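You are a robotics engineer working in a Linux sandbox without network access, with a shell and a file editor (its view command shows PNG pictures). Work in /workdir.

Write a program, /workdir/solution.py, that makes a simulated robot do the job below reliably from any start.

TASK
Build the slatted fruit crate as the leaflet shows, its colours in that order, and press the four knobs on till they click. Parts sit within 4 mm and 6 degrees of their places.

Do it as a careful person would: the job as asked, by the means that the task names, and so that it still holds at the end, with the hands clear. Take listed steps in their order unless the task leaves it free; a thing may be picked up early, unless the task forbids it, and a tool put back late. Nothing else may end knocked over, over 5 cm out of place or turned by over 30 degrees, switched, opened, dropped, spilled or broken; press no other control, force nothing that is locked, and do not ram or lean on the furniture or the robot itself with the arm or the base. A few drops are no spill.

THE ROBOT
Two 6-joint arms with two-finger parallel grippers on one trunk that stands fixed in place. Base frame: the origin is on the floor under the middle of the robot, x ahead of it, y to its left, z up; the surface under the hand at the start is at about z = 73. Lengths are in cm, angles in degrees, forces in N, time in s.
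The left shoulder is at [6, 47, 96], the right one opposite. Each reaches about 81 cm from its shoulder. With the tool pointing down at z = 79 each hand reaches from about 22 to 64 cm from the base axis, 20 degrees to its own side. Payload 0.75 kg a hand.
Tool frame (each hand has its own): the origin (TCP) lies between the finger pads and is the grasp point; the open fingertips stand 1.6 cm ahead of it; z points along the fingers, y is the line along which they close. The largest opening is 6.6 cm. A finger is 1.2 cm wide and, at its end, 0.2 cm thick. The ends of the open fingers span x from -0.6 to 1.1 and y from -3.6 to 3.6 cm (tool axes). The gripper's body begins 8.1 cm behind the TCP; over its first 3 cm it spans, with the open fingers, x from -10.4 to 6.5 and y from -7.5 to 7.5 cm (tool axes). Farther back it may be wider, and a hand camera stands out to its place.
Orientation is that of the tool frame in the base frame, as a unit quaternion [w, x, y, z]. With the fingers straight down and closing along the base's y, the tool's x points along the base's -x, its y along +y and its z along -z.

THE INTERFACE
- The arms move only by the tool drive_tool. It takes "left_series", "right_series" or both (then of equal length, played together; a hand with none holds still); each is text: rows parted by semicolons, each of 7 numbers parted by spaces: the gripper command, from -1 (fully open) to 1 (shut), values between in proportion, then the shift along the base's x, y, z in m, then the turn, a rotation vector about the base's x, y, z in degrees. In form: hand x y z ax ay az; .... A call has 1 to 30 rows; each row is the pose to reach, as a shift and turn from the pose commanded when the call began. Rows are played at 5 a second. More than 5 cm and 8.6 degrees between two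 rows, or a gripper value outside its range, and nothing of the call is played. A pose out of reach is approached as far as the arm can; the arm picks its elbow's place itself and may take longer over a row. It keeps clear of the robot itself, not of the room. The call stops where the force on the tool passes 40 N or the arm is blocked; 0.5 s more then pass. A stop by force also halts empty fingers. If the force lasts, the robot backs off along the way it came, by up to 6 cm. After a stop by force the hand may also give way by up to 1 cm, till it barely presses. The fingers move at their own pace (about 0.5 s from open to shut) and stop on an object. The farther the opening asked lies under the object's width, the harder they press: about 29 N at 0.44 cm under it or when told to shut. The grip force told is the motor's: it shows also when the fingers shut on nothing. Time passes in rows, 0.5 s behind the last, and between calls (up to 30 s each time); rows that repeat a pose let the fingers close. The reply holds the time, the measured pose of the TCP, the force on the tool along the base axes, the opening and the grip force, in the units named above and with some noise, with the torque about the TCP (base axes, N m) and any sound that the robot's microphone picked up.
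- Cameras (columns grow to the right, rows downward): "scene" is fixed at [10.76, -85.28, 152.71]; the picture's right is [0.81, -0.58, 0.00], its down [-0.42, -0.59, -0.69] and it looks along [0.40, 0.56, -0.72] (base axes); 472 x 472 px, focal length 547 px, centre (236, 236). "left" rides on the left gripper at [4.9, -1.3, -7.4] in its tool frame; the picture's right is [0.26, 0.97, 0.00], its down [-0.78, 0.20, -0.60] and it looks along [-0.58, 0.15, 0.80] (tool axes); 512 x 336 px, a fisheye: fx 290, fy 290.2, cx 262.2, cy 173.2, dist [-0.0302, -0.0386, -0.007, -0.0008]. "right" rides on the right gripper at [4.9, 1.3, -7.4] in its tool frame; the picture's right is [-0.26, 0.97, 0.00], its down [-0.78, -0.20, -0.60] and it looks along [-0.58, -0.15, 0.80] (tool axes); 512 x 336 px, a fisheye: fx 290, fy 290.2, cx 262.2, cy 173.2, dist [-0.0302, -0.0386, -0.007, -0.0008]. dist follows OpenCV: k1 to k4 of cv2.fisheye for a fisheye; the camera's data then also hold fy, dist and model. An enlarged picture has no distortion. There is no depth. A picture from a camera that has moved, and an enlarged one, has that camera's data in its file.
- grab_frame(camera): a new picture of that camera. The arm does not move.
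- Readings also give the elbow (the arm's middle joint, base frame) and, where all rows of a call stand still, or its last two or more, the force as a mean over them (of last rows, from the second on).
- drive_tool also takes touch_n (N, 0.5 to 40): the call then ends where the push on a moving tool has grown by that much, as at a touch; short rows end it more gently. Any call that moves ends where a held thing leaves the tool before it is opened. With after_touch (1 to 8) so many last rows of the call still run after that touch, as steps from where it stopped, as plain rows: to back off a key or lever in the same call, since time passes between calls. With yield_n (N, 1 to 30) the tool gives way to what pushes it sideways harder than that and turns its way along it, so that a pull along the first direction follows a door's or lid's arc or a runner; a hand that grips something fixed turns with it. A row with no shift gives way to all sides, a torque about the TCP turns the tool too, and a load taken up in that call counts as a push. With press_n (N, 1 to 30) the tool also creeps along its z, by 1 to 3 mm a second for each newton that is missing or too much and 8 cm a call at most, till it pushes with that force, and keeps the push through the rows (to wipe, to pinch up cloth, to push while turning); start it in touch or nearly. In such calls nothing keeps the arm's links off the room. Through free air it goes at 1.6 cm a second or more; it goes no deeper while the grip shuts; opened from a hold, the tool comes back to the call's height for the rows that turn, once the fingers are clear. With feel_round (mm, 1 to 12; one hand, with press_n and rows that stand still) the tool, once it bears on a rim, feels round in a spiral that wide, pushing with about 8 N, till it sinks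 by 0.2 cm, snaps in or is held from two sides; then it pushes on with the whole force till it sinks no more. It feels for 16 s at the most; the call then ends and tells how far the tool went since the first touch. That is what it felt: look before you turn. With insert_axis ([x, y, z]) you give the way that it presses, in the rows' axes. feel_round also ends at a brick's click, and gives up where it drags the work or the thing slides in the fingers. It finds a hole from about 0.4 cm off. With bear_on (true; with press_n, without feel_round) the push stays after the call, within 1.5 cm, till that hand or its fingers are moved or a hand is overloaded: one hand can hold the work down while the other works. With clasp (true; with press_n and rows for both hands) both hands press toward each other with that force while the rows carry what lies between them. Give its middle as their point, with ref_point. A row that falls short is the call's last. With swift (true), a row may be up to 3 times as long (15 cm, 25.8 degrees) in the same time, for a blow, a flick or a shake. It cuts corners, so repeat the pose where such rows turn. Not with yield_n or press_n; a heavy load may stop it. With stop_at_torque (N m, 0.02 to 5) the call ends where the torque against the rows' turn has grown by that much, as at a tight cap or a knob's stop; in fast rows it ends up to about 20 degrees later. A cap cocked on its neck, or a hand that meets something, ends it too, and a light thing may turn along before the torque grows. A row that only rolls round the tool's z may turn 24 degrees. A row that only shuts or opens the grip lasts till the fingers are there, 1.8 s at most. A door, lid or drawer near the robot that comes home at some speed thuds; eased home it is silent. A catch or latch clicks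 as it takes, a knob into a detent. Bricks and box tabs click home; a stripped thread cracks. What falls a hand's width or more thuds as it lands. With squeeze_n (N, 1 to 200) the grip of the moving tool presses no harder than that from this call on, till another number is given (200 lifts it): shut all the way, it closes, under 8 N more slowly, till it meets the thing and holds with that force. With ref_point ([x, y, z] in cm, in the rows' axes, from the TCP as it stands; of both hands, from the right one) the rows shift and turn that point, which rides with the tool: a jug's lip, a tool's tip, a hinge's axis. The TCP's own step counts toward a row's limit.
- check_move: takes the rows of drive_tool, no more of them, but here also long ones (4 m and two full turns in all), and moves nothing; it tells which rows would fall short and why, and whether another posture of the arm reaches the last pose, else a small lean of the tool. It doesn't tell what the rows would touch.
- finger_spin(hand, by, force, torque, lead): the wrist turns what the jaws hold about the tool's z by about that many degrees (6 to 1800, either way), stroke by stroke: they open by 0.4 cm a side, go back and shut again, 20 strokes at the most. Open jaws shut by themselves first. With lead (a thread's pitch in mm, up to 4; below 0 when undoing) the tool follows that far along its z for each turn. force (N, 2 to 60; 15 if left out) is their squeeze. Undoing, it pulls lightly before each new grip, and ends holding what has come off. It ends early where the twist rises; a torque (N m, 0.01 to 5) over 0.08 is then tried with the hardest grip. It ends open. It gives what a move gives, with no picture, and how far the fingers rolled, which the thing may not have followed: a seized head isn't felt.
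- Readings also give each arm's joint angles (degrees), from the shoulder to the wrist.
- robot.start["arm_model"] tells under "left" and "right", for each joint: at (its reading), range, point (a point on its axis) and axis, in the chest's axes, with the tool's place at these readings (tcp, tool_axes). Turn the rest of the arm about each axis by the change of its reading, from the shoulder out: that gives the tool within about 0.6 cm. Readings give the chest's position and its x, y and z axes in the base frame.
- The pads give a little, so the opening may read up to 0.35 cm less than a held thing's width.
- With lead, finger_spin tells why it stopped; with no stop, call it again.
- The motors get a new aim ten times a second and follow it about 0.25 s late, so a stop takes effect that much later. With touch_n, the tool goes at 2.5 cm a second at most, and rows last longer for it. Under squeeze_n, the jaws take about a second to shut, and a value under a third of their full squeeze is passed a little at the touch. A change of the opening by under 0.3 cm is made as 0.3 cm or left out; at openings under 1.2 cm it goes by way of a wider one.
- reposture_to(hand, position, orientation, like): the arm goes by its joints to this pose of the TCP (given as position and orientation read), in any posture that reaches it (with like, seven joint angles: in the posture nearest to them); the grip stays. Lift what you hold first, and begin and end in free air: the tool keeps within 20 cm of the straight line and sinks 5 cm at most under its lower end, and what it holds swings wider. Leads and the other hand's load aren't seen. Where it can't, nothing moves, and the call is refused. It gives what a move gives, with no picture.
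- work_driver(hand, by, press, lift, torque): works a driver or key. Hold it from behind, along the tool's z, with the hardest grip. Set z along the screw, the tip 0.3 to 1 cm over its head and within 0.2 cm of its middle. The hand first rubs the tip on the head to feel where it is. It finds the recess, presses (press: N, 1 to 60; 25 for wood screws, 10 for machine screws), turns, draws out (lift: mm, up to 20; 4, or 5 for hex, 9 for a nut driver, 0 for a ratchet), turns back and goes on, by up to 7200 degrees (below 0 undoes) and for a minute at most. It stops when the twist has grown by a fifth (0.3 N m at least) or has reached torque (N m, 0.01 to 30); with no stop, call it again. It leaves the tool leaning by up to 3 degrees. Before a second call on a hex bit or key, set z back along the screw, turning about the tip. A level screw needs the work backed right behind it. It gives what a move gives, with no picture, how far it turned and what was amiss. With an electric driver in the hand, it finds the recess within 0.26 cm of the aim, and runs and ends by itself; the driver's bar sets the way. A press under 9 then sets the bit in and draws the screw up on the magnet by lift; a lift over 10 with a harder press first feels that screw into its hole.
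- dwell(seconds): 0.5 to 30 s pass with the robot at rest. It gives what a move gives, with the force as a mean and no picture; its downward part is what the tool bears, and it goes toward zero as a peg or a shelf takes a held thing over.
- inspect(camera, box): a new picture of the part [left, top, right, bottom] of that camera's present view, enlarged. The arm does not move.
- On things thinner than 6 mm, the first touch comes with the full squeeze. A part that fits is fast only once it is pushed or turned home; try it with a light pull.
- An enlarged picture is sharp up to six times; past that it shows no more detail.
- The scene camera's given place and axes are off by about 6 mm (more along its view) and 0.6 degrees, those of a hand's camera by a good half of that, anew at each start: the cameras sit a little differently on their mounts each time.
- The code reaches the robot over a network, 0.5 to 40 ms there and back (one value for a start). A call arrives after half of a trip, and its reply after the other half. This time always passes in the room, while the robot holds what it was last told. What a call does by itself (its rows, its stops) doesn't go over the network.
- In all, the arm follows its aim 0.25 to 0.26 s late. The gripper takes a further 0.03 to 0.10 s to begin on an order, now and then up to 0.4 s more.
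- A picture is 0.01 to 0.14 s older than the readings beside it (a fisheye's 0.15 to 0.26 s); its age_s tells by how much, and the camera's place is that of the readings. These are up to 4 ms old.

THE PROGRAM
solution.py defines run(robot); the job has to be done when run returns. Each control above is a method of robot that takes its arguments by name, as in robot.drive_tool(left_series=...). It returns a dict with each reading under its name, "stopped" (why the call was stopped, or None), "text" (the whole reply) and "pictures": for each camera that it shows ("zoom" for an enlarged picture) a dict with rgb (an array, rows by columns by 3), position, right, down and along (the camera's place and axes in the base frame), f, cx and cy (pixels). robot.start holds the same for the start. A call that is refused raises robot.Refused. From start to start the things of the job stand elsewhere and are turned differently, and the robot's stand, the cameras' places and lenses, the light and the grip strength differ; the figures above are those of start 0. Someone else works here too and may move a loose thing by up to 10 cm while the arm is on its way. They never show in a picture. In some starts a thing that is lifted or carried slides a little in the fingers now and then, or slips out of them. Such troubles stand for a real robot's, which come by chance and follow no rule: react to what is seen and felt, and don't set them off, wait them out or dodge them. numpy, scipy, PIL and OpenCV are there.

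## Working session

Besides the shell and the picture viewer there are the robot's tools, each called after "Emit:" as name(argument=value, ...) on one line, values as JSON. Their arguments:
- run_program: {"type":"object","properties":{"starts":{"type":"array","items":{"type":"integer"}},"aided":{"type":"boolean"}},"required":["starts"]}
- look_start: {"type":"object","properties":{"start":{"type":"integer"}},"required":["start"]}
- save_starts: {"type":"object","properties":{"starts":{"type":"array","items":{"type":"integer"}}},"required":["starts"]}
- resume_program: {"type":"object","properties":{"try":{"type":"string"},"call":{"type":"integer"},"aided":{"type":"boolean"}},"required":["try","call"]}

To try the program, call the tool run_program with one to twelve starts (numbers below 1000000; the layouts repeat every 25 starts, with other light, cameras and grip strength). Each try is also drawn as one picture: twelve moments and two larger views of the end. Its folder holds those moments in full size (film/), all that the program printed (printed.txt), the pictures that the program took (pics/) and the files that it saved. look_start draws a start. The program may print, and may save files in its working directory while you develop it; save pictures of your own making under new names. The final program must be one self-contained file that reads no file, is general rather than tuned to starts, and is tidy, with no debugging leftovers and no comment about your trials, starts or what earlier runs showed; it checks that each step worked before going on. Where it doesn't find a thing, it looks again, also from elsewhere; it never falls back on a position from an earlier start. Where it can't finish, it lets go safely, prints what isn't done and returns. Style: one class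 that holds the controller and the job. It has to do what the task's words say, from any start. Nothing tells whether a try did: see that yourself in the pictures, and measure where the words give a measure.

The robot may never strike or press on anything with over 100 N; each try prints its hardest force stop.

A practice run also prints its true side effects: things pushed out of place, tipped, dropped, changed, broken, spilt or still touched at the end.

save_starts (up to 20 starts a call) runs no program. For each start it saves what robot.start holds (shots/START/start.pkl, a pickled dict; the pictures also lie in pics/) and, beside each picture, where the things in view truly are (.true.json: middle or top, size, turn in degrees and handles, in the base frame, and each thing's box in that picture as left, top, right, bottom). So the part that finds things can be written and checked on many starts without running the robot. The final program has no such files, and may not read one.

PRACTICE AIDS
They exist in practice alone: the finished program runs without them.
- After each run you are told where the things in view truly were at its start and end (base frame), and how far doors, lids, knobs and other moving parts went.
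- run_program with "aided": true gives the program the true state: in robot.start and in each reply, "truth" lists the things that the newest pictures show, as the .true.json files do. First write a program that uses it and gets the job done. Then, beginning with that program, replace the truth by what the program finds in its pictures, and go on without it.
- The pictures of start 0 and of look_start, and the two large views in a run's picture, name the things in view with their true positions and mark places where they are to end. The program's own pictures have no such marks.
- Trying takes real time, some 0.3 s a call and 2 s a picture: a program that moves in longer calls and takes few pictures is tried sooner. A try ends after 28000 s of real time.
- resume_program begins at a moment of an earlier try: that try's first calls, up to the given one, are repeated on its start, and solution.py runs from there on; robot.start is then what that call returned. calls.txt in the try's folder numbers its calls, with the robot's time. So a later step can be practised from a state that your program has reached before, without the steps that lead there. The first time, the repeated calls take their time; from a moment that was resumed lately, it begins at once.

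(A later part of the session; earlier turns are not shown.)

```bash
cd /workdir; cat src/d_see.py
```

```text
    # Cameras

    @staticmethod
    def camera_frame(picture):
        axes = np.array([picture["right"], picture["down"], picture["along"]]).T
        return frame(turn(turn_of(axes)), picture["position"])

    def new_view(self, picture, arm, whole=None):
        """A picture with its camera's true pose; an enlarged one of a hand's camera refers to the whole one."""
        view = Record(rgb=picture["rgb"], arm=arm, camera=arm.hand if arm else "scene", dist=picture.get("dist"),
                      given=self.camera_frame(picture), centre=np.array([picture["cx"], picture["cy"]]),
                      focal=np.array([picture["f"], picture.get("fy") or picture["f"]]), masks=np.zeros((0, 6, 4)))
        if arm:
            view.q = whole.q if whole else self.joints(arm, view.given @ inverse(arm.mount))
            view.zoom = inverse(whole.given) @ view.given if whole else np.eye(4)
            view.opening = self.now[arm.hand + "_opening"]
        self.locate(view)
        return view

    def look(self, arm):
        self.now = self.robot.dwell(seconds=0.5)
        return self.new_view(self.robot.grab_frame(camera=arm.hand)["pictures"][arm.hand], arm)

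    def enlarge(self, whole, place, half):
        """An enlarged view of what lies within that many cm of a place."""
        size = np.array(whole.rgb.shape[1::-1])
        side = int(np.clip(2 * half * whole.focal[0] / length(place - whole.pose[:3, 3]), 60, 200))
        left, top = np.clip(np.int32(pixels(whole, place) - side / 2), 0, size - side).tolist()
        reply = self.robot.inspect(camera=whole.camera, box=[left, top, left + side, top + side])
        return self.new_view(reply["pictures"]["zoom"], whole.arm, whole)

    def locate(self, view):
        if view.arm is None:
            view.pose = self.scene_error @ view.given
            return
        view.tool = self.true_tool(view.arm, view.q)
        view.pose = view.tool @ view.arm.mount @ step_frame(view.arm.errors[6:12]) @ view.zoom
        view.masks = np.array([planes_of(finger(side, view.opening, 0.8)) for side in (-1, 1)]) @ inverse(view.tool)

    def colours(self, view, points):
        """The white-balanced colours at rows of points, and whether the picture holds them."""
        spots = pixels(view, points).astype(np.float32)
        within = ((spots > 1) & (spots < np.array(view.rgb.shape[1::-1]) - 2)).all(-1)
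        if view.dist is not None:
            within &= length((spots - view.centre) / view.focal) < 0.88
        colours = cv2.remap(view.rgb.astype(np.float32), spots, None, cv2.INTER_LINEAR)
        return colours * self.balance.get(view.camera, 1), within

    def balance_white(self, views):
        points = np.dstack([GRID[66:132:2, 110:320:2], np.full((33, 105), MAT)])
        self.balance = {}
        for camera in {view.camera for view in views}:
            seen = [self.colours(view, points) for view in views if view.camera == camera]
            colours = np.vstack([colours[within] for colours, within in seen])
            bright = colours[colours.min(1) >= np.percentile(colours.min(1), 75)]
            white = np.median(bright[bright.max(1) <= max(250, np.percentile(bright.max(1), 20))], 0)
            self.balance[camera] = (white.mean() / white).astype(np.float32)

    @staticmethod
    def find_holes(view):
        """The sight lines to dark spots in coloured surroundings that have the size of a slat's hole."""
        value = cv2.GaussianBlur(view.rgb.max(2).astype(np.float32), (0, 0), 0.6)
        around = cv2.morphologyEx(value, cv2.MORPH_CLOSE, cv2.getStructuringElement(cv2.MORPH_ELLIPSE, (21, 21)))
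        dark = (around - value) / (around + 10)
        _, label, stats, _ = cv2.connectedComponentsWithStats(np.uint8(dark > 0.42))
        found = []
        for number, (x, y, w, h, area) in enumerate(stats):
            margin = min(x, y, value.shape[1] - x - w, value.shape[0] - y - h)
            if area < max(7, 0.5 * w * h) or max(w, h) > 21 or margin < 4:
                continue
            box = np.s_[y - 3:y + h + 3, x - 3:x + w + 3]
            near = cv2.dilate(np.uint8(label[box] == number), np.ones((3, 3)))
            ring = view.rgb[box][cv2.dilate(near, np.ones((3, 3))) > near].astype(float)
            if np.percentile(ring.min(1) / (ring.max(1) + 1), 70) > 0.75 or np.percentile(ring.max(1), 15) < 50:
                continue
            moments = cv2.moments(np.clip((dark[box] - 0.2) / 0.4, 0, 1) * near)
            spot = np.array([moments["m10"], moments["m01"]]) / moments["m00"] + [x - 3, y - 3]
            place = on_level(view.pose, rays(view, spot), MAT + THICK)
            size = np.pi * abs(np.linalg.det(pixels(view, place + 0.48 * np.eye(3)[:2]) - spot))
            if 0.35 * size < area < 1.9 * size and 15 < place[0] < 80 and -75 < place[1] < 50:
                found.append(spot)
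        return rays(view, np.reshape(found, (-1, 2)))

    @staticmethod
    def find_fingertips(views):
        """The sight lines to the upper corners of the open fingers, which are all that stays dark in every view."""
        brightest = np.max([view.rgb.max(2) for view in views], 0).astype(np.float32)
        dark = cv2.resize(brightest, None, fx=4, fy=4, interpolation=cv2.INTER_CUBIC) < 135
        _, label = cv2.connectedComponents(np.uint8(dark))
        corners = []
        for side in (-1, 1):
            u, v = np.int32(4 * pixels(views[0], carry(views[0].tool, [0.6, side * 3.5, 0.5])))
            spots = np.argwhere(label == label[v, u])[:, ::-1]
            corners.append((spots[(spots @ [-0.6 * side, -0.8]).argmax()] - 1.5) / 4)
        return rays(views[0], np.array(corners))

    def calibrate(self, views):
        """Adjusts both arms' errors, the cameras' mounts and the holes' places till all views agree on the holes."""
        groups = [[view for view in views if view.camera == camera] for camera in ("right", "left", "scene")]
        views, arms = sum(groups, []), (self.right, self.left)
        holes = [self.find_holes(view) for view in views]
        marks = np.zeros((0, 3))
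        for view, sights in zip(views, holes):
            for place in on_level(view.pose, sights, MAT + THICK) if view.arm is None else []:
                if length(marks - place).min(initial=9) > 1:
                    marks = np.vstack([marks, place])
        if len(marks) < 6:
            raise Setback("too few holes in the scene camera's view")
        nudges = turn(combos(range(-7, 8), range(-7, 8), range(-6, 7, 2)).T * RAD)
        poses = [view.pose for view in views]
        for k, (view, sights) in enumerate(zip(views, holes)):
            if view.arm and len(sights):
                miss = 1 - (sights @ np.swapaxes(nudges, 1, 2) @ unit(carry(inverse(view.pose), marks)).T).max(2)
                poses[k] = view.pose @ frame(nudges[np.exp(-miss / RAD ** 2).sum(1).argmax()])
        usual = np.r_[np.array([1, 1, 1, 2, 2, 2]) * RAD, [0.4] * 3, [0.6 * RAD] * 3, [0.5] * 3, [0.2 * RAD] * 3,
                      np.array([0.15, 0.15, 0.6, 0.6]) * RAD]
        usual = np.r_[usual, usual, [0.8] * 3, [0.7 * RAD] * 3]
        readings = [np.array([view.q for view in group]) for group in groups[:2]]
        fixed = np.array([view.given for view in groups[2]])
        tips = np.array([self.find_fingertips(group) for group in groups[:2]])

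        def cameras(errors):
            hands = [self.true_tool(arm, q, own) @ arm.mount @ step_frame(own[6:12])
                     for arm, q, own in zip(arms, readings, (errors[:22], errors[22:44]))]
            return np.concatenate(hands + [fixed[0] @ step_frame(errors[44:]) @ inverse(fixed[0]) @ fixed])

        def misfit(unknown):
            pose, places = cameras(unknown[:50] * usual)[seen_in], unknown[50:].reshape(-1, 3)
            way = unit(np.einsum("nji,nj->ni", pose[:, :3, :3], places[mark] - pose[:, :3, 3]))
            level = (places[:, 2] - np.median(places[:, 2])) * (3 if stage > 1 else 0.1)
            corners = [unit(carry(inverse(arm.mount @ step_frame((unknown[:50] * usual)[first:first + 6])), TIP_CORNERS))
                       for arm, first in zip(arms, (6, 28))]
            return np.r_[((way - sight) * sharpness).ravel(), 0.15 * unknown[:50], level, 60 * (corners - tips).ravel()]

        found = np.zeros(50)
        for stage, (gate, scale) in enumerate(((1.5, 2), (1.0, 1), (0.7, 0.4), (0.35, 0.3))):
            matches = []
            for k, sights in enumerate(holes):
                for ray in sights if stage or len(sights) > 4 or views[k].arm is None else []:
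                    off = length(np.cross(carry(inverse(poses[k]), marks), ray))
                    if off.min() < gate:
                        matches.append((k, off.argmin(), *ray))
                    elif stage == 2 and off.min() > 2:
                        matches.append((k, len(marks), *ray))
                        marks = np.vstack([marks, on_level(poses[k], ray, MAT + THICK)])
            matches = np.array(matches)
            kept = np.bincount(matches[:, 1].astype(int), minlength=len(marks)) >= 3
            if kept.sum() < 6:
                raise Setback("the cameras do not agree on the holes")
            matches, marks = matches[kept[matches[:, 1].astype(int)]], marks[kept]
            seen_in, mark = matches[:, 0].astype(int), (np.cumsum(kept) - 1)[matches[:, 1].astype(int)]
            sight, sharpness = matches[:, 2:], np.array([min(view.focal[0], 900) for view in views])[seen_in, None]
            result = least_squares(misfit, np.r_[found, marks.ravel()], loss="cauchy" if stage else "soft_l1",
                                   f_scale=scale, max_nfev=25, ftol=1e-4)
            found, marks = result.x[:50], result.x[50:].reshape(-1, 3)
            poses = cameras(found * usual)
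        misses = length(result.fun[:3 * len(mark)].reshape(-1, 3))
        for arm in arms:
            own = misses[[views[k].arm is arm for k in seen_in]]
            if (own < 1.5).sum() < 25:
                raise Setback(f"the {arm.hand} arm's views do not agree on the holes")
        errors = found * usual
        lift = MAT + THICK - np.median(marks[:, 2])
        errors[[14, 36]] += lift
        self.right.errors, self.left.errors = errors[:22], errors[22:44]
        self.scene_error = shifted(poses[-1], lift * UP) @ inverse(fixed[-1])
        for view in views:
            self.locate(view)

    # Fitting shapes to pictures

    def things(self):
        return self.parts + ([self.crate] if self.crate else [])

    def solids(self, without, place):
        """The planes of the other things' pieces round a place, with the colour of each piece."""
        things = [thing for thing in self.things() if thing is not without and length(thing.pose[:3, 3] - place) < 35]
        planes = [SHAPES[thing.kind].planes @ inverse(thing.pose) for thing in things]
        colours = [thing.colour for thing, own in zip(things, planes) for _ in own]
        return np.concatenate(planes + [np.zeros((0, 6, 4))]), np.array(colours, str)

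    def edge_shifts(self, part, pose, view, reach, others, noise):
        """Seeks the part's visible edges within reach of where the pose puts them."""
        shape, eye = SHAPES[part.kind], view.pose[:3, 3]
        place, along, one, other, outside = np.swapaxes(shape.edges @ pose[:3, :3].T, 0, 1)
        place = place + pose[:3, 3]
        sight = unit(place - eye)
        facing = np.stack([(one * sight).sum(1), (other * sight).sum(1)])
        outline = (facing[0] < 0) != (facing[1] < 0)
        crease = (facing.max(0) < -0.15) & ((one * other).sum(1) < 0.6)
        across = unit(np.cross(along, sight))
        across *= np.sign((across * outside).sum(1))[:, None]
        wall = np.where(other.any(1), 0, np.where((outside * sight).sum(1) < 0, 1, -1))
        usable = np.flatnonzero((outline | crease) & (length(np.cross(along, sight)) > 0.2))
        place, across, outline, wall = place[usable], across[usable], outline[usable], wall[usable]
        solids = np.concatenate([shape.planes @ inverse(pose), others[0], view.masks])
        alike = np.r_[np.ones(len(shape.planes), bool), others[1] == part.colour, np.zeros(len(view.masks), bool)]
        beside = across * np.maximum(0.12, 3 * length(place - eye) / view.focal[0])[:, None]
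        outer, inner = entry(solids, eye, np.array([place + 0.12 * across, place - beside]))
        outer[np.arange(len(usable)), shape.owners[usable]] = np.inf
        blends = alike[outer.argmin(1)] & np.isfinite(outer.min(1)) & outline & (wall < 1)
        usable = (outer.min(1) > 0.98) & alike[inner.argmin(1)] & ~blends
        place, across, outline, wall = place[usable], across[usable], outline[usable], wall[usable, None]
        if not len(place):
            return None
        scale = length(pixels(view, place + 0.01 * across) - pixels(view, place)) / 0.01 + 1e-6
        step = np.maximum(0.7 / scale, reach / 9)
        colours, within = self.colours(view, place[:, None] + np.arange(-12, 13)[:, None] * (across * step[:, None])[:, None])
        inner, outer = likeness(colours[:, :20], part.colour, 0.5 * (part.colour != "wood")), likeness(colours[:, 5:], part.colour)
        if part.kind == "knob":
            inner = np.maximum.accumulate(inner, 1)
        inner, outer = (inner[:, 1:] + inner[:, :-1]) / 2, (outer[:, 1:] + outer[:, :-1]) / 2
        slope = length(colours[:, 4:23] - colours[:, 2:21])
        darker = colours[:, 4:23].sum(2) < colours[:, 2:21].sum(2)
        contrast = np.where(outline[:, None], 1 - 0.85 * outer, outer)
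        contrast = inner * np.where(wall, np.maximum(darker, contrast * (wall < 0)), contrast)
        score = slope * contrast * np.exp(-(np.arange(-9, 10) * step[:, None] / (reach + 1 / scale[:, None])) ** 2)
        rows, best = np.arange(len(place)), np.clip(score.argmax(1), 1, 17)
        around = np.stack([slope[rows, best + k] for k in (-1, 0, 1)])
        bend = np.minimum(around[0] - 2 * around[1] + around[2], -1e-3)
        shift = (best - 9 + np.clip(0.5 * (around[0] - around[2]) / bend, -1, 1)) * step
        strength = np.clip((score[rows, best] - 4) / 16, 0, 1)
        keep = within[:, 8:17].all(1) & within[rows, best + 1] & within[rows, best + 5]
        keep &= ~gripper_black(colours[:, 7:12]).all(1) & (colours[:, 8:17].max((1, 2)) > 75)
        return Record(place=place[keep], across=across[keep], shift=shift[keep], scale=scale[keep],
                      spread=np.hypot(0.5 / scale[keep], noise), strength=strength[keep], outline=outline[keep])

    def fit(self, part, views, pose, doubt, reaches, noise=0.03):
        """Moves a part's shape onto its edges in the views, starting from a pose with this doubt (cm, degrees,
        along it, across and up). Returns the pose, the share of its outline that agrees, and how much of it was in view."""
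        members = [(part, np.eye(4), noise)]
        if part is self.crate:
            members += [(other, other.seat, noise + 0.05) for other in self.parts if other.state == "built"]
        others, prior = [self.solids(member, pose[:3, 3]) for member, _, _ in members], pose
        level = np.kron(np.eye(2), about(0, roll_of(pose)))
        stiffness = level.T / (np.array(doubt) * [1, 1, 1, RAD, RAD, RAD]) ** 2 @ level
        for reach in reaches:
            found = [self.edge_shifts(member, pose @ seat, view, reach, around, play)
                     for (member, seat, play), around in zip(members, others) for view in views]
            found = [edges for edges in found if edges and len(edges.place)]
            if not found:
                return prior, 0.0, 0
            place, across, shift, scale, spread, strength, outline = (
                np.concatenate([getattr(edges, name) for edges in found])
                for name in ("place", "across", "shift", "scale", "spread", "strength", "outline"))
            share = np.concatenate([np.full(len(edges.place), min(1, 30 / len(edges.place))) for edges in found])
            normal, lever = across @ pose[:3, :3], carry(inverse(pose), place)
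            rows, step = np.c_[normal, np.cross(lever, normal)], np.zeros(6)
            drift = step_of(inverse(prior) @ pose)
            for blur in (reach / 2, reach / 4, reach / 8, reach / 8):
                weight = strength * share / spread ** 2 / (1 + ((rows @ step - shift) / np.hypot(spread, blur)) ** 2) ** 2
                step = np.linalg.solve(rows.T * weight @ rows + stiffness, rows.T * weight @ shift - stiffness @ drift)
            pose = pose @ step_frame(step)
        agrees = strength * np.exp(-((rows @ step - shift) / (2 * spread)) ** 2)
        weights = outline * np.minimum(scale, 25) * unit(normal[:, :2]).T ** 2
        return pose, float(np.prod((weights @ agrees + 5) / (weights.sum(1) + 20)) ** 0.5), int(outline.sum())

    # The map of the table

    def top_view(self, views):
        """For each colour, the share of the views that show it in each cell just over the mat."""
        points = np.dstack([GRID, np.full(GRID.shape[:2], MAT + 0.25)])
        total = np.full(GRID.shape[:2], 1e-3, np.float32)
        shares = {name: 0 * total for name in list(HUES) + ["white"]}
        for view in views:
            colours, within = self.colours(view, points)
            way = points[within] - view.pose[:3, 3]
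            colours = colours[within]
            weight = np.minimum(view.focal[0] / length(way), 10) * unit(way)[:, 2] ** 2
            weight *= ~gripper_black(colours)
            weight *= entry(view.masks, view.pose[:3, 3], points[within]).min(1, initial=9) > 1
            total[within] += weight
            for name in HUES:
                shares[name][within] += weight * likeness(colours, name)
            shares["white"][within] += weight * (colours.min(1) > 0.86 * colours.max(1))
        return {name: share / total for name, share in shares.items()}

    @staticmethod
    def footprint(centre, yaw, half, cells=GRID):
        local = (cells - centre) @ about(2, yaw)[:2, :2]
        return np.clip((half - abs(local)) / CELL + 0.5, 0, 1).prod(-1).astype(np.float32)

    def match(self, share, half, yaws, rim=1.0):
        """For each cell, how well a rectangle there covers a share map while its rim does not, and at which yaw."""
        span = np.arange(-int((length(half) + rim) / CELL) - 1, int((length(half) + rim) / CELL) + 2) * CELL
        cells, scores = np.stack(np.meshgrid(span, span, indexing="ij"), -1), []
        for yaw in yaws:
            body, wider = (self.footprint(0, yaw, size, cells) for size in (half, half + rim))
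            kernel = body / body.sum() - 0.5 * (wider - body) / (wider - body).sum()
            scores.append(cv2.filter2D(share, -1, kernel, borderType=cv2.BORDER_CONSTANT))
        return np.max(scores, 0), yaws[np.argmax(scores, 0)]

    def cover(self, thing, margin, pose=None):
        """The cells under a thing and within the margin round it."""
        pose = thing.pose if pose is None else pose
        flat = carry(pose, SHAPES[thing.kind].corners)[:, :2] @ about(2, yaw_of(pose))[:2, :2]
        centre = about(2, yaw_of(pose))[:2, :2] @ (flat.min(0) + flat.max(0)) / 2
        return self.footprint(centre, yaw_of(pose), np.ptp(flat, axis=0) / 2 + margin) > 0.5

    def ground(self, places, margin=0.0):
        on_mat = (abs((places[..., :2] - self.mat[:2, 3]) @ self.mat[:2, :2]) < MAT_HALF + margin).all(-1)
        return np.where(on_mat, MAT, TABLE)

    def map_furniture(self, shares):
        scores, yaws = self.match(shares["white"] - shares["table"], MAT_HALF, np.arange(-12, 12.1, 0.5) * RAD, 3)
        centre, yaw = GRID.reshape(-1, 2)[scores.argmax()], yaws.flat[scores.argmax()]
        if scores.max() < 0.4:
            raise Setback("the mat is not in view")
        self.mat = frame(about(2, yaw), [*centre, MAT])
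        top = np.maximum(shares["table"], self.footprint(centre, yaw, MAT_HALF + 0.5))
        self.table = cv2.morphologyEx(np.uint8(top > 0.5), cv2.MORPH_OPEN, np.ones((3, 3)))

    def map_floor(self):
        """The heights of table, mat and robot stand. What hides the table behind the mat is the leaning leaflet."""
        floor = np.where(GRID[..., 0] < 18.5, 84, self.ground(GRID, 0.9))
        local = (GRID - self.mat[:2, 3]) @ self.mat[:2, :2]
        hidden = (self.table == 0) & (local[..., 0] > MAT_HALF[0]) & (abs(local[..., 1]) < MAT_HALF[1])
        for thing in self.things():
            hidden &= ~self.cover(thing, 1.5)
        hidden = cv2.morphologyEx(np.uint8(hidden), cv2.MORPH_OPEN, np.ones((9, 9)))
        count, label, stats, _ = cv2.connectedComponentsWithStats(hidden)
        if count > 1:
            outline = cv2.convexHull(GRID[label == 1 + stats[1:, 4].argmax()].astype(np.float32))[:, 0]
            sides = np.roll(outline, -1, 0) - outline
            facing = (abs(unit(sides)[:, 1]) > 0.8) & (outline[:, 0] + sides[:, 0] / 2 < outline[:, 0].mean())
            front = sides[(length(sides) * facing).argmax()]
            axes = about(2, wrap(np.arctan2(-front[0], front[1]), np.pi))[:2, :2]
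            flat, cells = outline @ axes, GRID @ axes
            behind = (cells[..., 0] - flat[:, 0].min()) * (abs(cells[..., 1] - np.clip(cells[..., 1], flat[:, 1].min(), flat[:, 1].max())) < 1.5)
            floor = np.maximum(floor, TABLE + np.minimum(1.8 * behind, 27))
        self.floor = floor.astype(np.float32)
        _, label, stats, _ = cv2.connectedComponentsWithStats(cv2.morphologyEx(self.table, cv2.MORPH_OPEN, np.ones((9, 9))))
        low, high = np.percentile(GRID[label == 1 + stats[1:, 4].argmax()], [0.5, 99.5], axis=0)
        self.table = ((GRID > low + 1.5) & (GRID < high - 1.5)).all(-1)

    def recognise(self, part, centre, yaw, views):
        """Tries the ways in which a part can lie at this place and keeps the one that fits best."""
        flat = frame(about(2, yaw), [*centre, self.ground(centre)])
        if part.kind == "crate":
            guesses = [(flat, (1, 1, 0.1, 0.5, 0.5, 5))]
        elif part.kind == "knob":
            guesses = [(shifted(flat, 1.1 * UP), (1, 1, 0.2, 1, 1, 1))]
            guesses += [(flat @ frame(about(2, way * RAD) @ about(0, 100 * RAD), 1.15 * UP), (1, 1, 0.4, 12, 3, 20))
                        for way in range(0, 360, 45)]
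        else:
            ways = [(0, 0, 0.7), (30, 0, 0.9), (-30, 0, 0.9), (90, 0, 1.1)] if part.kind != "handle" else [
                (0, 0, 0.7)] + [(side * 97, side * off, 1.2) for side in (-1, 1) for off in (0, 1.7, 3.2)]
            guesses = [(flat @ frame(about(0, roll * RAD), [0, off, rise]), (1, 1, 0.5, 10, 3, 5)) for roll, off, rise in ways]
            if np.ptp(self.ground(carry(flat, SHAPES[part.kind].corners))) == 0:
                guesses.insert(0, (guesses[0][0], (1, 1, 0.03, 0.3, 0.2, 5)))
        views = sorted(views, key=lambda view: -self.worth(view, flat[:3, 3]))[:10]
        part.quality = -1
        for guess, doubt in guesses:
            pose, quality, _ = self.fit(part, views, guess, doubt, (1.0, 0.6, 0.4, 0.25, 0.25), 0.05)
            if quality > part.quality + (0.005 if part.kind == "knob" and part.quality > 0 and lying(part.pose) else 0.06):
                part.pose, part.quality = knob_pose(pose) if part.kind == "knob" else pose, quality
            if part.quality > 0.82 and not lying(part.pose):
                break

    def relocate(self, part, views, doubt, guesses=(), least=0.35):
        """Corrects the pose of a part that should be where it was or at one of the guesses; tells whether it is there."""
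        best, place = 0.0, part.pose[:3, 3]
        views = sorted(views, key=lambda view: -self.worth(view, place))[:10]
        for guess in (part.pose, *guesses):
            pose, quality, count = self.fit(part, views, guess, doubt, (0.9, 0.6, 0.35, 0.2, 0.15))
            if count >= 6 and quality > max(least, best + 0.08):
                part.pose, best = pose, quality
            if best > 0.72:
                break
        for other in self.parts if part is self.crate else []:
            if other.state in ON_POSTS:
                other.pose = part.pose @ other.seat
        return best > 0

    def worth(self, view, place):
        """How large a view shows a place; zero where it does not show it."""
        shown = self.colours(view, place[None, None])[1].all() and entry(view.masks, view.pose[:3, 3], place).min(initial=9) > 1
        return shown * view.focal[0] / length(place - view.pose[:3, 3])

    def detect(self, kind, colour, count, share, views):
        """The best so many things of a kind on the table; each is added to the known parts as it is found."""
        size = np.ptp(SHAPES[kind].corners, axis=0)[:2]
        scores, yaws = self.match(share, size / 2 - 0.2 * (kind == "knob"), np.arange(0, 1 if kind == "knob" else 180, 3) * RAD)
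        scores[~self.reachable_cells()] = 0
        found = []
        for _ in range(count + 7):
            if scores.max() < 0.25 or sum(part.quality > 0.5 for part in found) >= count:
                break
            centre, yaw = GRID.reshape(-1, 2)[scores.argmax()], yaws.flat[scores.argmax()]
            part = Record(kind=kind, colour=colour, state="loose")
            self.recognise(part, centre, yaw, views)
            scores[length(GRID - centre) < 2] = 0
            if part.quality > 0.5:
                scores[self.cover(part, 0.7)] = 0
            found.append(part)
        kept = []
        for part in sorted(found, key=lambda part: -part.quality):
            own = self.cover(part, -0.3)
            if part.quality > 0.27 and not any((own & self.cover(other, -0.3)).sum() > 0.3 * own.sum() for other in kept):
                kept.append(part)
        return kept[:count]

    def reachable_cells(self):
        return np.min([length(GRID - arm.shoulder[:2]) for arm in (self.left, self.right)], 0) < 82

    def map_crate(self, shares, views):
        if self.crate and self.relocate(self.crate, views, (0.5, 0.5, 0.1, 0.3, 0.3, 3)):
            return
        crates = self.detect("crate", "wood", 1, shares["wood"], views)
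        if not crates:
            raise Setback("the crate floor is not in view")
        if self.crate is None:
            self.crate = crates[0]
        ways = [crates[0].pose @ frame(about(2, way)) for way in (0, np.pi)]
        if not self.relocate(self.crate, views, (1, 1, 0.1, 0.5, 0.5, 5), ways):
            raise Setback("the crate is not in view")

    def map_seats(self, views):
        """Finds parts that are on the posts although they were not seen to get there."""
        step = next((step for step in STEPS if self.free_seats(step)), None)
        for seat in self.free_seats(step) if step else []:
            place = self.crate.pose @ seat
            part = Record(kind=step.kind, colour=step.colour, pose=place, state="threaded", seat=seat)
            if self.relocate(part, views, (0.08, 0.08, 0.5, 2, 3, 0.5), self.perches(part), 0.6):
                miss = self.miss(part.pose, part.kind, seat)
                if miss[:, 2].min() > -0.5 and length(miss[:, :2]).max() < 0.4:
                    self.parts.append(part)

    def perches(self, part):
        """The poses of a part at all heights of its posts."""
        rises = np.arange(0, POST_TOP + 1 - part.seat[2, 3], 0.7)
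        return shifted(self.crate.pose @ part.seat, np.outer(rises, UP))

    def map_parts(self, shares, views):
        """Finds all parts that are not built in."""
        needed = 2 * LEAFLET + 4 * [("knob", "red")]
        for kind, colour in dict.fromkeys(needed):
            count = needed.count((kind, colour)) - sum((part.kind, part.colour) == (kind, colour) for part in self.parts)
            if count:
                self.parts += self.detect(kind, colour, count, shares[colour] * ~self.cover(self.crate, 0.3), views)
```

```bash
cd /workdir; cat src/e_plan.py
```

```text
    # Planning

    def heights(self, margin, without=None):
        """The height of what stands in each cell, with all things widened by the margin."""
        tops = np.zeros_like(self.floor)
        for thing in self.things():
            for piece in SHAPES[thing.kind].pieces if thing is not without and thing.state != "held" else []:
                corners = carry(thing.pose, piece)
                outline = cv2.convexHull(np.int32(np.stack(cells_of(corners)[::-1], -1)))
                tops = np.maximum(tops, cv2.fillConvexPoly(0 * tops, outline, float(corners[:, 2].max())))
        widening = cv2.getStructuringElement(cv2.MORPH_ELLIPSE, 2 * (2 * round(margin / CELL) + 1,))
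        return np.maximum(cv2.dilate(tops, widening), self.floor)

    @staticmethod
    def room(points, tops):
        return (points[..., 2] - tops[cells_of(points)]).min(-1)

    def clearance(self, tools, opening, tops, body_tops=None):
        """How far the gripper stays over everything in each pose."""
        pads = carry(tools, FINGER_SKIN + np.multiply.outer(opening, FINGER_SIDE))
        body = self.room(carry(tools, BODY_SKIN), tops if body_tops is None else body_tops)
        return np.minimum(self.room(pads, tops), body)

    def grasps(self, arm, part, building):
        """The best way to take a part for each way of holding it. Closing pads square up a part that they meet askew."""
        roll, on_side, hole = roll_of(part.pose), lying(part.pose), HOLE[part.kind]
        point, flips, width, height, depth = part.pose[:3, 3], (0, 180), 2.2, THICK, 0.55
        offsets = [CHOKE - hole] if building else hole * np.array([-0.8, -0.45, 0, 0.45, 0.8])
        pitches = (0, -10, -20) if building else (0, -12, 12, -24, 24, -36, 36, -48)
        leans, skews = ([0], [0]) if building else (range(-16, 17, 8), range(-32, 33, 8))
        if part.kind == "knob":
            offsets, leans, skews, roll, width, height, depth = [0], [0], [0], 0, 2.3, 0.6, 0.65
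            flips = (-90, 90) if on_side else range(0, 360, 15)
            pitches = (0, -10, 10, -20, 20, -30) if building else (0, -15, 15, -30, 30, -42, 42, -50)
        elif on_side:
            roll, width, height = roll - np.sign(roll) * np.pi / 2, THICK, 2.2
            if part.kind == "handle":
                point, offsets, width, height = carry(part.pose, [0, 0, 3.5]), (-1.2, 0, 1.2), 1.2, 1.4
        offset, flip, pitch, lean, skew, play = combos(offsets, flips, pitches, leans, skews, (0.45, 0.75, 1.3))
        point = point + np.outer(offset * np.cos(flip * RAD), part.pose[:3, 0])
        wrist, slant = about(2, flip * RAD) @ about(1, pitch * RAD) @ DOWN, about(2, skew * RAD) @ about(0, lean * RAD)
        tools, askew = pinching(about(2, yaw_of(part.pose)) @ slant @ wrist, point, depth), abs(lean * RAD - roll)
        opening = width + 2 * play
        if part.kind != "knob":
            pads = carry(pinching(slant @ wrist, np.zeros(3), depth), FINGER_SKIN)
            spread = (slant @ wrist)[:, 1:2, 1] * FINGER_SIDE[:, 1]
            clear = (width * np.cos(roll) + height * abs(np.sin(roll))) / 2 + play[:, None]
            needs = np.where(pads[..., 2] < height / 2 + 0.3, (clear * np.sign(spread) - pads[..., 1]) / spread, 0)
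            one, other = needs.reshape(len(needs), 2, -1).max(2).T / 2
            tools, opening = shifted(tools, (other - one)[:, None] / 2 * tools[:, :3, 1]), one + other
        cost = (self.strain(arm, tools) + 0.015 * abs(pitch) + 0.07 * abs(skew) + 0.02 * abs(lean) + 3 * askew
                + 0.08 * abs(offset) + 0.05 * (offset > 0) + (0.2 + 0.02 * abs(skew)) * (play < 1) + 1.5 * (play < 0.5))
        for tool in self.botched:
            cost[(abs(tools - tool) * [6, 6, 6, 1]).max((1, 2)) < 1] += np.inf if building else 3
        good = np.flatnonzero(np.isfinite(cost) & (askew < (0.1 if building else 0.6)) & (opening < OPEN))
        room = self.clearance(tools[good], opening[good], self.heights(0.6, part), self.heights(0.6))
        back = np.full(len(cost), 9.0)
        back[good] = np.clip(0.25 - room, 0, None) / -tools[good, 2, 2]
        bite = ((depth - back) * np.cos(pitch * RAD) + 0.4 * abs(np.sin(pitch * RAD))
                + (height * np.cos(askew) - width * np.sin(askew)) / 2)
        deeper = np.clip(0.6 - bite, 0, np.minimum(back, 0.3)) * (not building)
        back, bite = back - deeper, bite + deeper * np.cos(pitch * RAD)
        tools = shifted(tools, -back[:, None] * tools[:, :3, 2])
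        closed = pinching(about(2, yaw_of(part.pose)) @ about(0, roll) @ wrist, point, depth - back)
        cost = np.where(bite > (0.6 if building else 0.2), cost + 8 * np.clip(0.8 - bite, 0, None), np.inf)
        variants = 3 * len(leans) * len(skews)
        best = np.arange(0, len(cost), variants) + cost.reshape(-1, variants).argmin(1)
        best = best[np.isfinite(cost[best])]
        return Record(tools=tools[best], holds=inverse(closed[best]) @ part.pose, opening=opening[best],
                      cost=cost[best], width=width)

    def cheapest(self, arm, part, goals, costs, building, grasps=None):
        """The cheapest way for an arm to take a part and let go of it in one of the goal poses, if there is any."""
        grasps = grasps or self.grasps(arm, part, building)
        reverse, tops = inverse(grasps.holds), self.heights(0.6, part)
        wrists = carry(goals, reverse[:, :3, 3] - arm.links[2] * reverse[:, :3, 2])
        lowest = np.min([carry(goals, carry(reverse, corner))[..., 2] for corner in BODY[:, 1::2].reshape(-1, 3)], 0)
        pairs = np.argwhere((length(wrists - arm.shoulder) < REACH) & (lowest > self.ground(goals[:, None, :3, 3]) - 0.5))
        pairs = pairs[np.argsort(costs[pairs[:, 0]] + grasps.cost[pairs[:, 1]])][:40000]
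        best = None
        for goal, grasp in (pairs[first:first + 800].T for first in range(0, len(pairs), 800)):
            cost = costs[goal] + grasps.cost[grasp]
            if best and best.cost < cost[0] + 0.5:
                break
            tools = goals[goal] @ reverse[grasp]
            rise = self.crate.pose[2, 3] + POST_TOP + 4.5 - goals[goal, 2, 3] if building else 2
            cost += np.maximum(self.strain(arm, tools), self.strain(arm, shifted(tools, np.multiply.outer(rise, UP))))
            cost += 0.1 * building * np.clip(carry(inverse(tools), self.crate.pose[:3, 3])[:, 0] + 4, 0, None)
            good = np.flatnonzero(np.isfinite(cost))
            drop = np.zeros(len(cost))
            drop[good] = np.clip(0.1 - self.clearance(tools[good], grasps.width + 1.2, tops), 0, None)
            allowed = 0.6 if not building else 0.1 if part.kind == "knob" else 3.0
            cost = np.where(drop < allowed, cost + drop / allowed, np.inf)
            k = cost.argmin()
            if cost[k] < (best.cost if best else np.inf):
                best = Record(arm=arm, part=part, cost=cost[k], number=goal[k], goal=goals[goal[k]], width=grasps.width,
                              tool=grasps.tools[grasp[k]], hold=grasps.holds[grasp[k]], opening=grasps.opening[grasp[k]])
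        return best

    def spots(self, part, aside):
        """Free places for a part: the poses in which it is let go, those in which it comes to rest, and their costs."""
        knob = part.kind == "knob"
        x, y, yaw = combos(np.arange(25, 64, 1.5), np.arange(-74, 20, 1.5), np.arange(0, 360, 15) * RAD)
        places = frame(about(2, yaw), np.c_[x, y, self.ground(np.c_[x, y])])
        taken = self.reserved | (self.heights(0, part) > MAT + 0.2) | self.cover(self.crate, 1.5)
        under = cells_of(carry(places, spine_of(part.kind)))
        space, mat = depth_in(~taken)[under], self.ground(GRID) == MAT
        firm = np.where(places[:, 2, 3:] == MAT, depth_in(mat)[under] + np.r_[9, 9, 7 * [1], 9, 9], depth_in(~mat)[under])
        space = np.minimum(space, firm + 0.4) * (depth_in(self.table)[under] > 3)
        keep = space.min(1) > (5.5 if lying(part.pose) and not knob else 3.4)
        places, space = places[keep], np.minimum(space[keep], 7).mean(1)
        flat = shifted(places, -SHAPES[part.kind].corners[:, 2].min() * UP)
        ready, tops = np.full(len(flat), np.inf), self.heights(1.0, part)
        for pitch in (0, -10, -20):
            tools = flat @ pinching(about(1, pitch * RAD) @ DOWN, [0 if knob else CHOKE - HOLE[part.kind], 0, 0], 0.3)
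            strain = self.strain(self.right, shifted(tools, 0.7 * unit(tools[:, :3, 3] - self.right.shoulder))) - 0.04 * pitch
            for part_of in np.array_split(np.flatnonzero(np.isfinite(strain) & np.isinf(ready)), 12):
                ready[part_of] = np.where(self.clearance(tools[part_of], 3.8, tops) > 0, strain[part_of], np.inf)
        far = 7 + 0.3 * abs(length(places[:, :2, 3] - self.right.shoulder[:2]) - 38)
        costs = 0.015 * length(places[:, :3, 3] - part.pose[:3, 3])
        if aside:
            costs += 0.7 * space + 2 * (places[:, 1, 3] > -22) * (not knob)
        else:
            costs -= 0.3 * space
        ways = [(0, 0, np.minimum(ready, far))]
        if lying(part.pose):
            roll = roll_of(part.pose) / RAD
            leans = {"knob": (0, 10, 20), "handle": (16, 20)}.get(part.kind, (45,))
            ways = [(np.sign(roll) * lean, 0, ways[0][2] + 0.03 * lean) for lean in leans] + [(roll, roll, far + 9)]
        poses = []
        for rolls in zip(*((held, rest) for held, rest, _ in ways)):
            turned = about(0, np.array(rolls) * RAD)
            rise = -(SHAPES[part.kind].corners @ turned[:, 2].T).min(0)
            poses.append((places @ frame(turned, np.outer(rise, UP))[:, None]).reshape(-1, 4, 4))
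        return poses[0], poses[1], np.concatenate([costs + extra for _, _, extra in ways])

    def plan_move(self, parts, aside=False):
        """The cheapest way to lay one of the parts where the right hand takes it better."""
        plans = []
        for part in parts:
            goals, rests, costs = self.spots(part, aside)
            for plan in filter(None, (self.cheapest(arm, part, goals, costs, False) for arm in (self.right, self.left))):
                plan.rest, plan.aside = rests[plan.number], aside
                plans.append(plan)
        return min(plans, key=lambda plan: plan.cost, default=None)

    def plan_press(self, part, point):
        """The right tool's easiest pose with the tips of its shut fingers on a point of a part."""
        yaw, pitch = combos(range(0, 360, 15), range(-30, 31, 10))
        tools = pinching(about(2, yaw * RAD) @ about(1, pitch * RAD) @ DOWN, point, 0)
        room = self.clearance(shifted(tools, 0.5 * UP), 0.0, self.heights(0.4, part))
        swing = length(turn_of(tools[:, :3, :3] @ self.tool(self.right)[:3, :3].T))
        cost = self.strain(self.right, tools) + 0.06 * abs(pitch) + 0.3 * swing + 3 * np.clip(0.8 - room, 0, None)
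        if np.isinf(cost.min()):
            raise Setback("the crate is out of reach")
        return tools[cost.argmin()]

    def plan_pull(self, stuck):
        """The way of the crate floor to where the right hand reaches all posts upright and the middle stays free
        for passing parts on, and the parts that crowd it."""
        loose, start = [part for part in self.parts if part.state == "loose"], self.crate.pose
        x, y, swing = combos(np.arange(30, 53, 1.5), np.arange(-35, -13, 1.5), np.arange(-90, 91, 10) * RAD)
        steps = np.vstack([np.zeros(3), np.c_[x - start[0, 3], y - start[1, 3], swing]])
        paths = steps[:, None] * np.linspace(0, 1, 9)[:, None]
        paths = frame(about(2, paths[..., 2]) @ start[:3, :3], start[:3, 3] + paths * [1, 1, 0])
        posts, back, moved = carry(paths[:, -1], POSTS), inverse(paths), steps.any(1)
        second, farthest = np.sort(length(posts[..., :2] - self.right.shoulder[:2]))[:, 2:].T
        overhang = (abs(carry(inverse(self.mat), posts)[..., :2]) - MAT_HALF).max((1, 2))
        excess = np.array([farthest - 54, farthest - 59, second - 54, overhang + 1.5, posts[..., 1].max(1) + 12])
        cost = [0.6, 6, 3, 4, 0.6] @ np.clip(excess, 0, None) + 0.03 * length(steps[:, :2]) + 2 * abs(steps[:, 2]) + 6 * moved
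        cost += 60 * (self.floor[cells_of(carry(paths, 1.2 * POSTS))] > MAT + 0.1)[:, 1:].any((1, 2)) * moved
        crowding = []
        for part in loose:
            local = carry(back, carry(part.pose, spine_of(part.kind)))[..., :2]
            apart = length(np.clip(abs(local) - [10.9, 7.9], 0, None)).min(-1) - 1.1
            swept = (apart < np.minimum(1.5, apart[:, :1] - 0.2)).any(1)
            margin = 12 if lying(part.pose) else {"handle": 6, "knob": 4.5}.get(part.kind, 2.5)
            crowding.append(swept | (apart[:, -1] < margin) & moved)
            cost += crowding[-1] * (0.7 if part.kind == "knob" else 1.3) + 40 * swept * any(part is other for other in stuck)
        for best in np.argsort(cost)[:60]:
            grip = self.plan_crate_grip(paths[best]) if moved[best] else np.eye(4)
            if grip is not None:
                return Record(path=paths[best], grip=grip, needed=moved[best],
                              crowd=[part for part, near in zip(loose, crowding) if near[best]])
        raise Setback("the crate floor cannot be gripped")

    def plan_crate_grip(self, path):
        """The right tool's pose in the crate's frame, with the fingers round one of the floor's beams."""
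        side, offset, flip, pitch, lean = combos((-1, 1), np.arange(-10, 10.1, 1), (0, 180), range(-40, 41, 10), range(-30, 31, 10))
        grips = pinching(about(0, lean * RAD) @ about(2, flip * RAD) @ about(1, pitch * RAD) @ DOWN,
                         np.c_[offset, side * POST_Y, 1.3 + 0 * side], 0.3)
        cost = self.strain(self.right, path[::4, None] @ grips).max(0) + 0.08 * abs(lean) + 0.02 * abs(pitch) + 0.05 * abs(offset)
        good = np.flatnonzero(np.isfinite(cost))
        room = self.clearance(path[0] @ grips[good], 4.2, self.heights(0.3), self.heights(0.7))
        cost = np.where(room > -0.35, cost[good] + 3 * np.clip(0.1 - room, 0, None), np.inf)
        if np.isfinite(cost).any():
            return shifted(grips[good[cost.argmin()]], max(0, 0.1 - room[cost.argmin()]) * UP)
```

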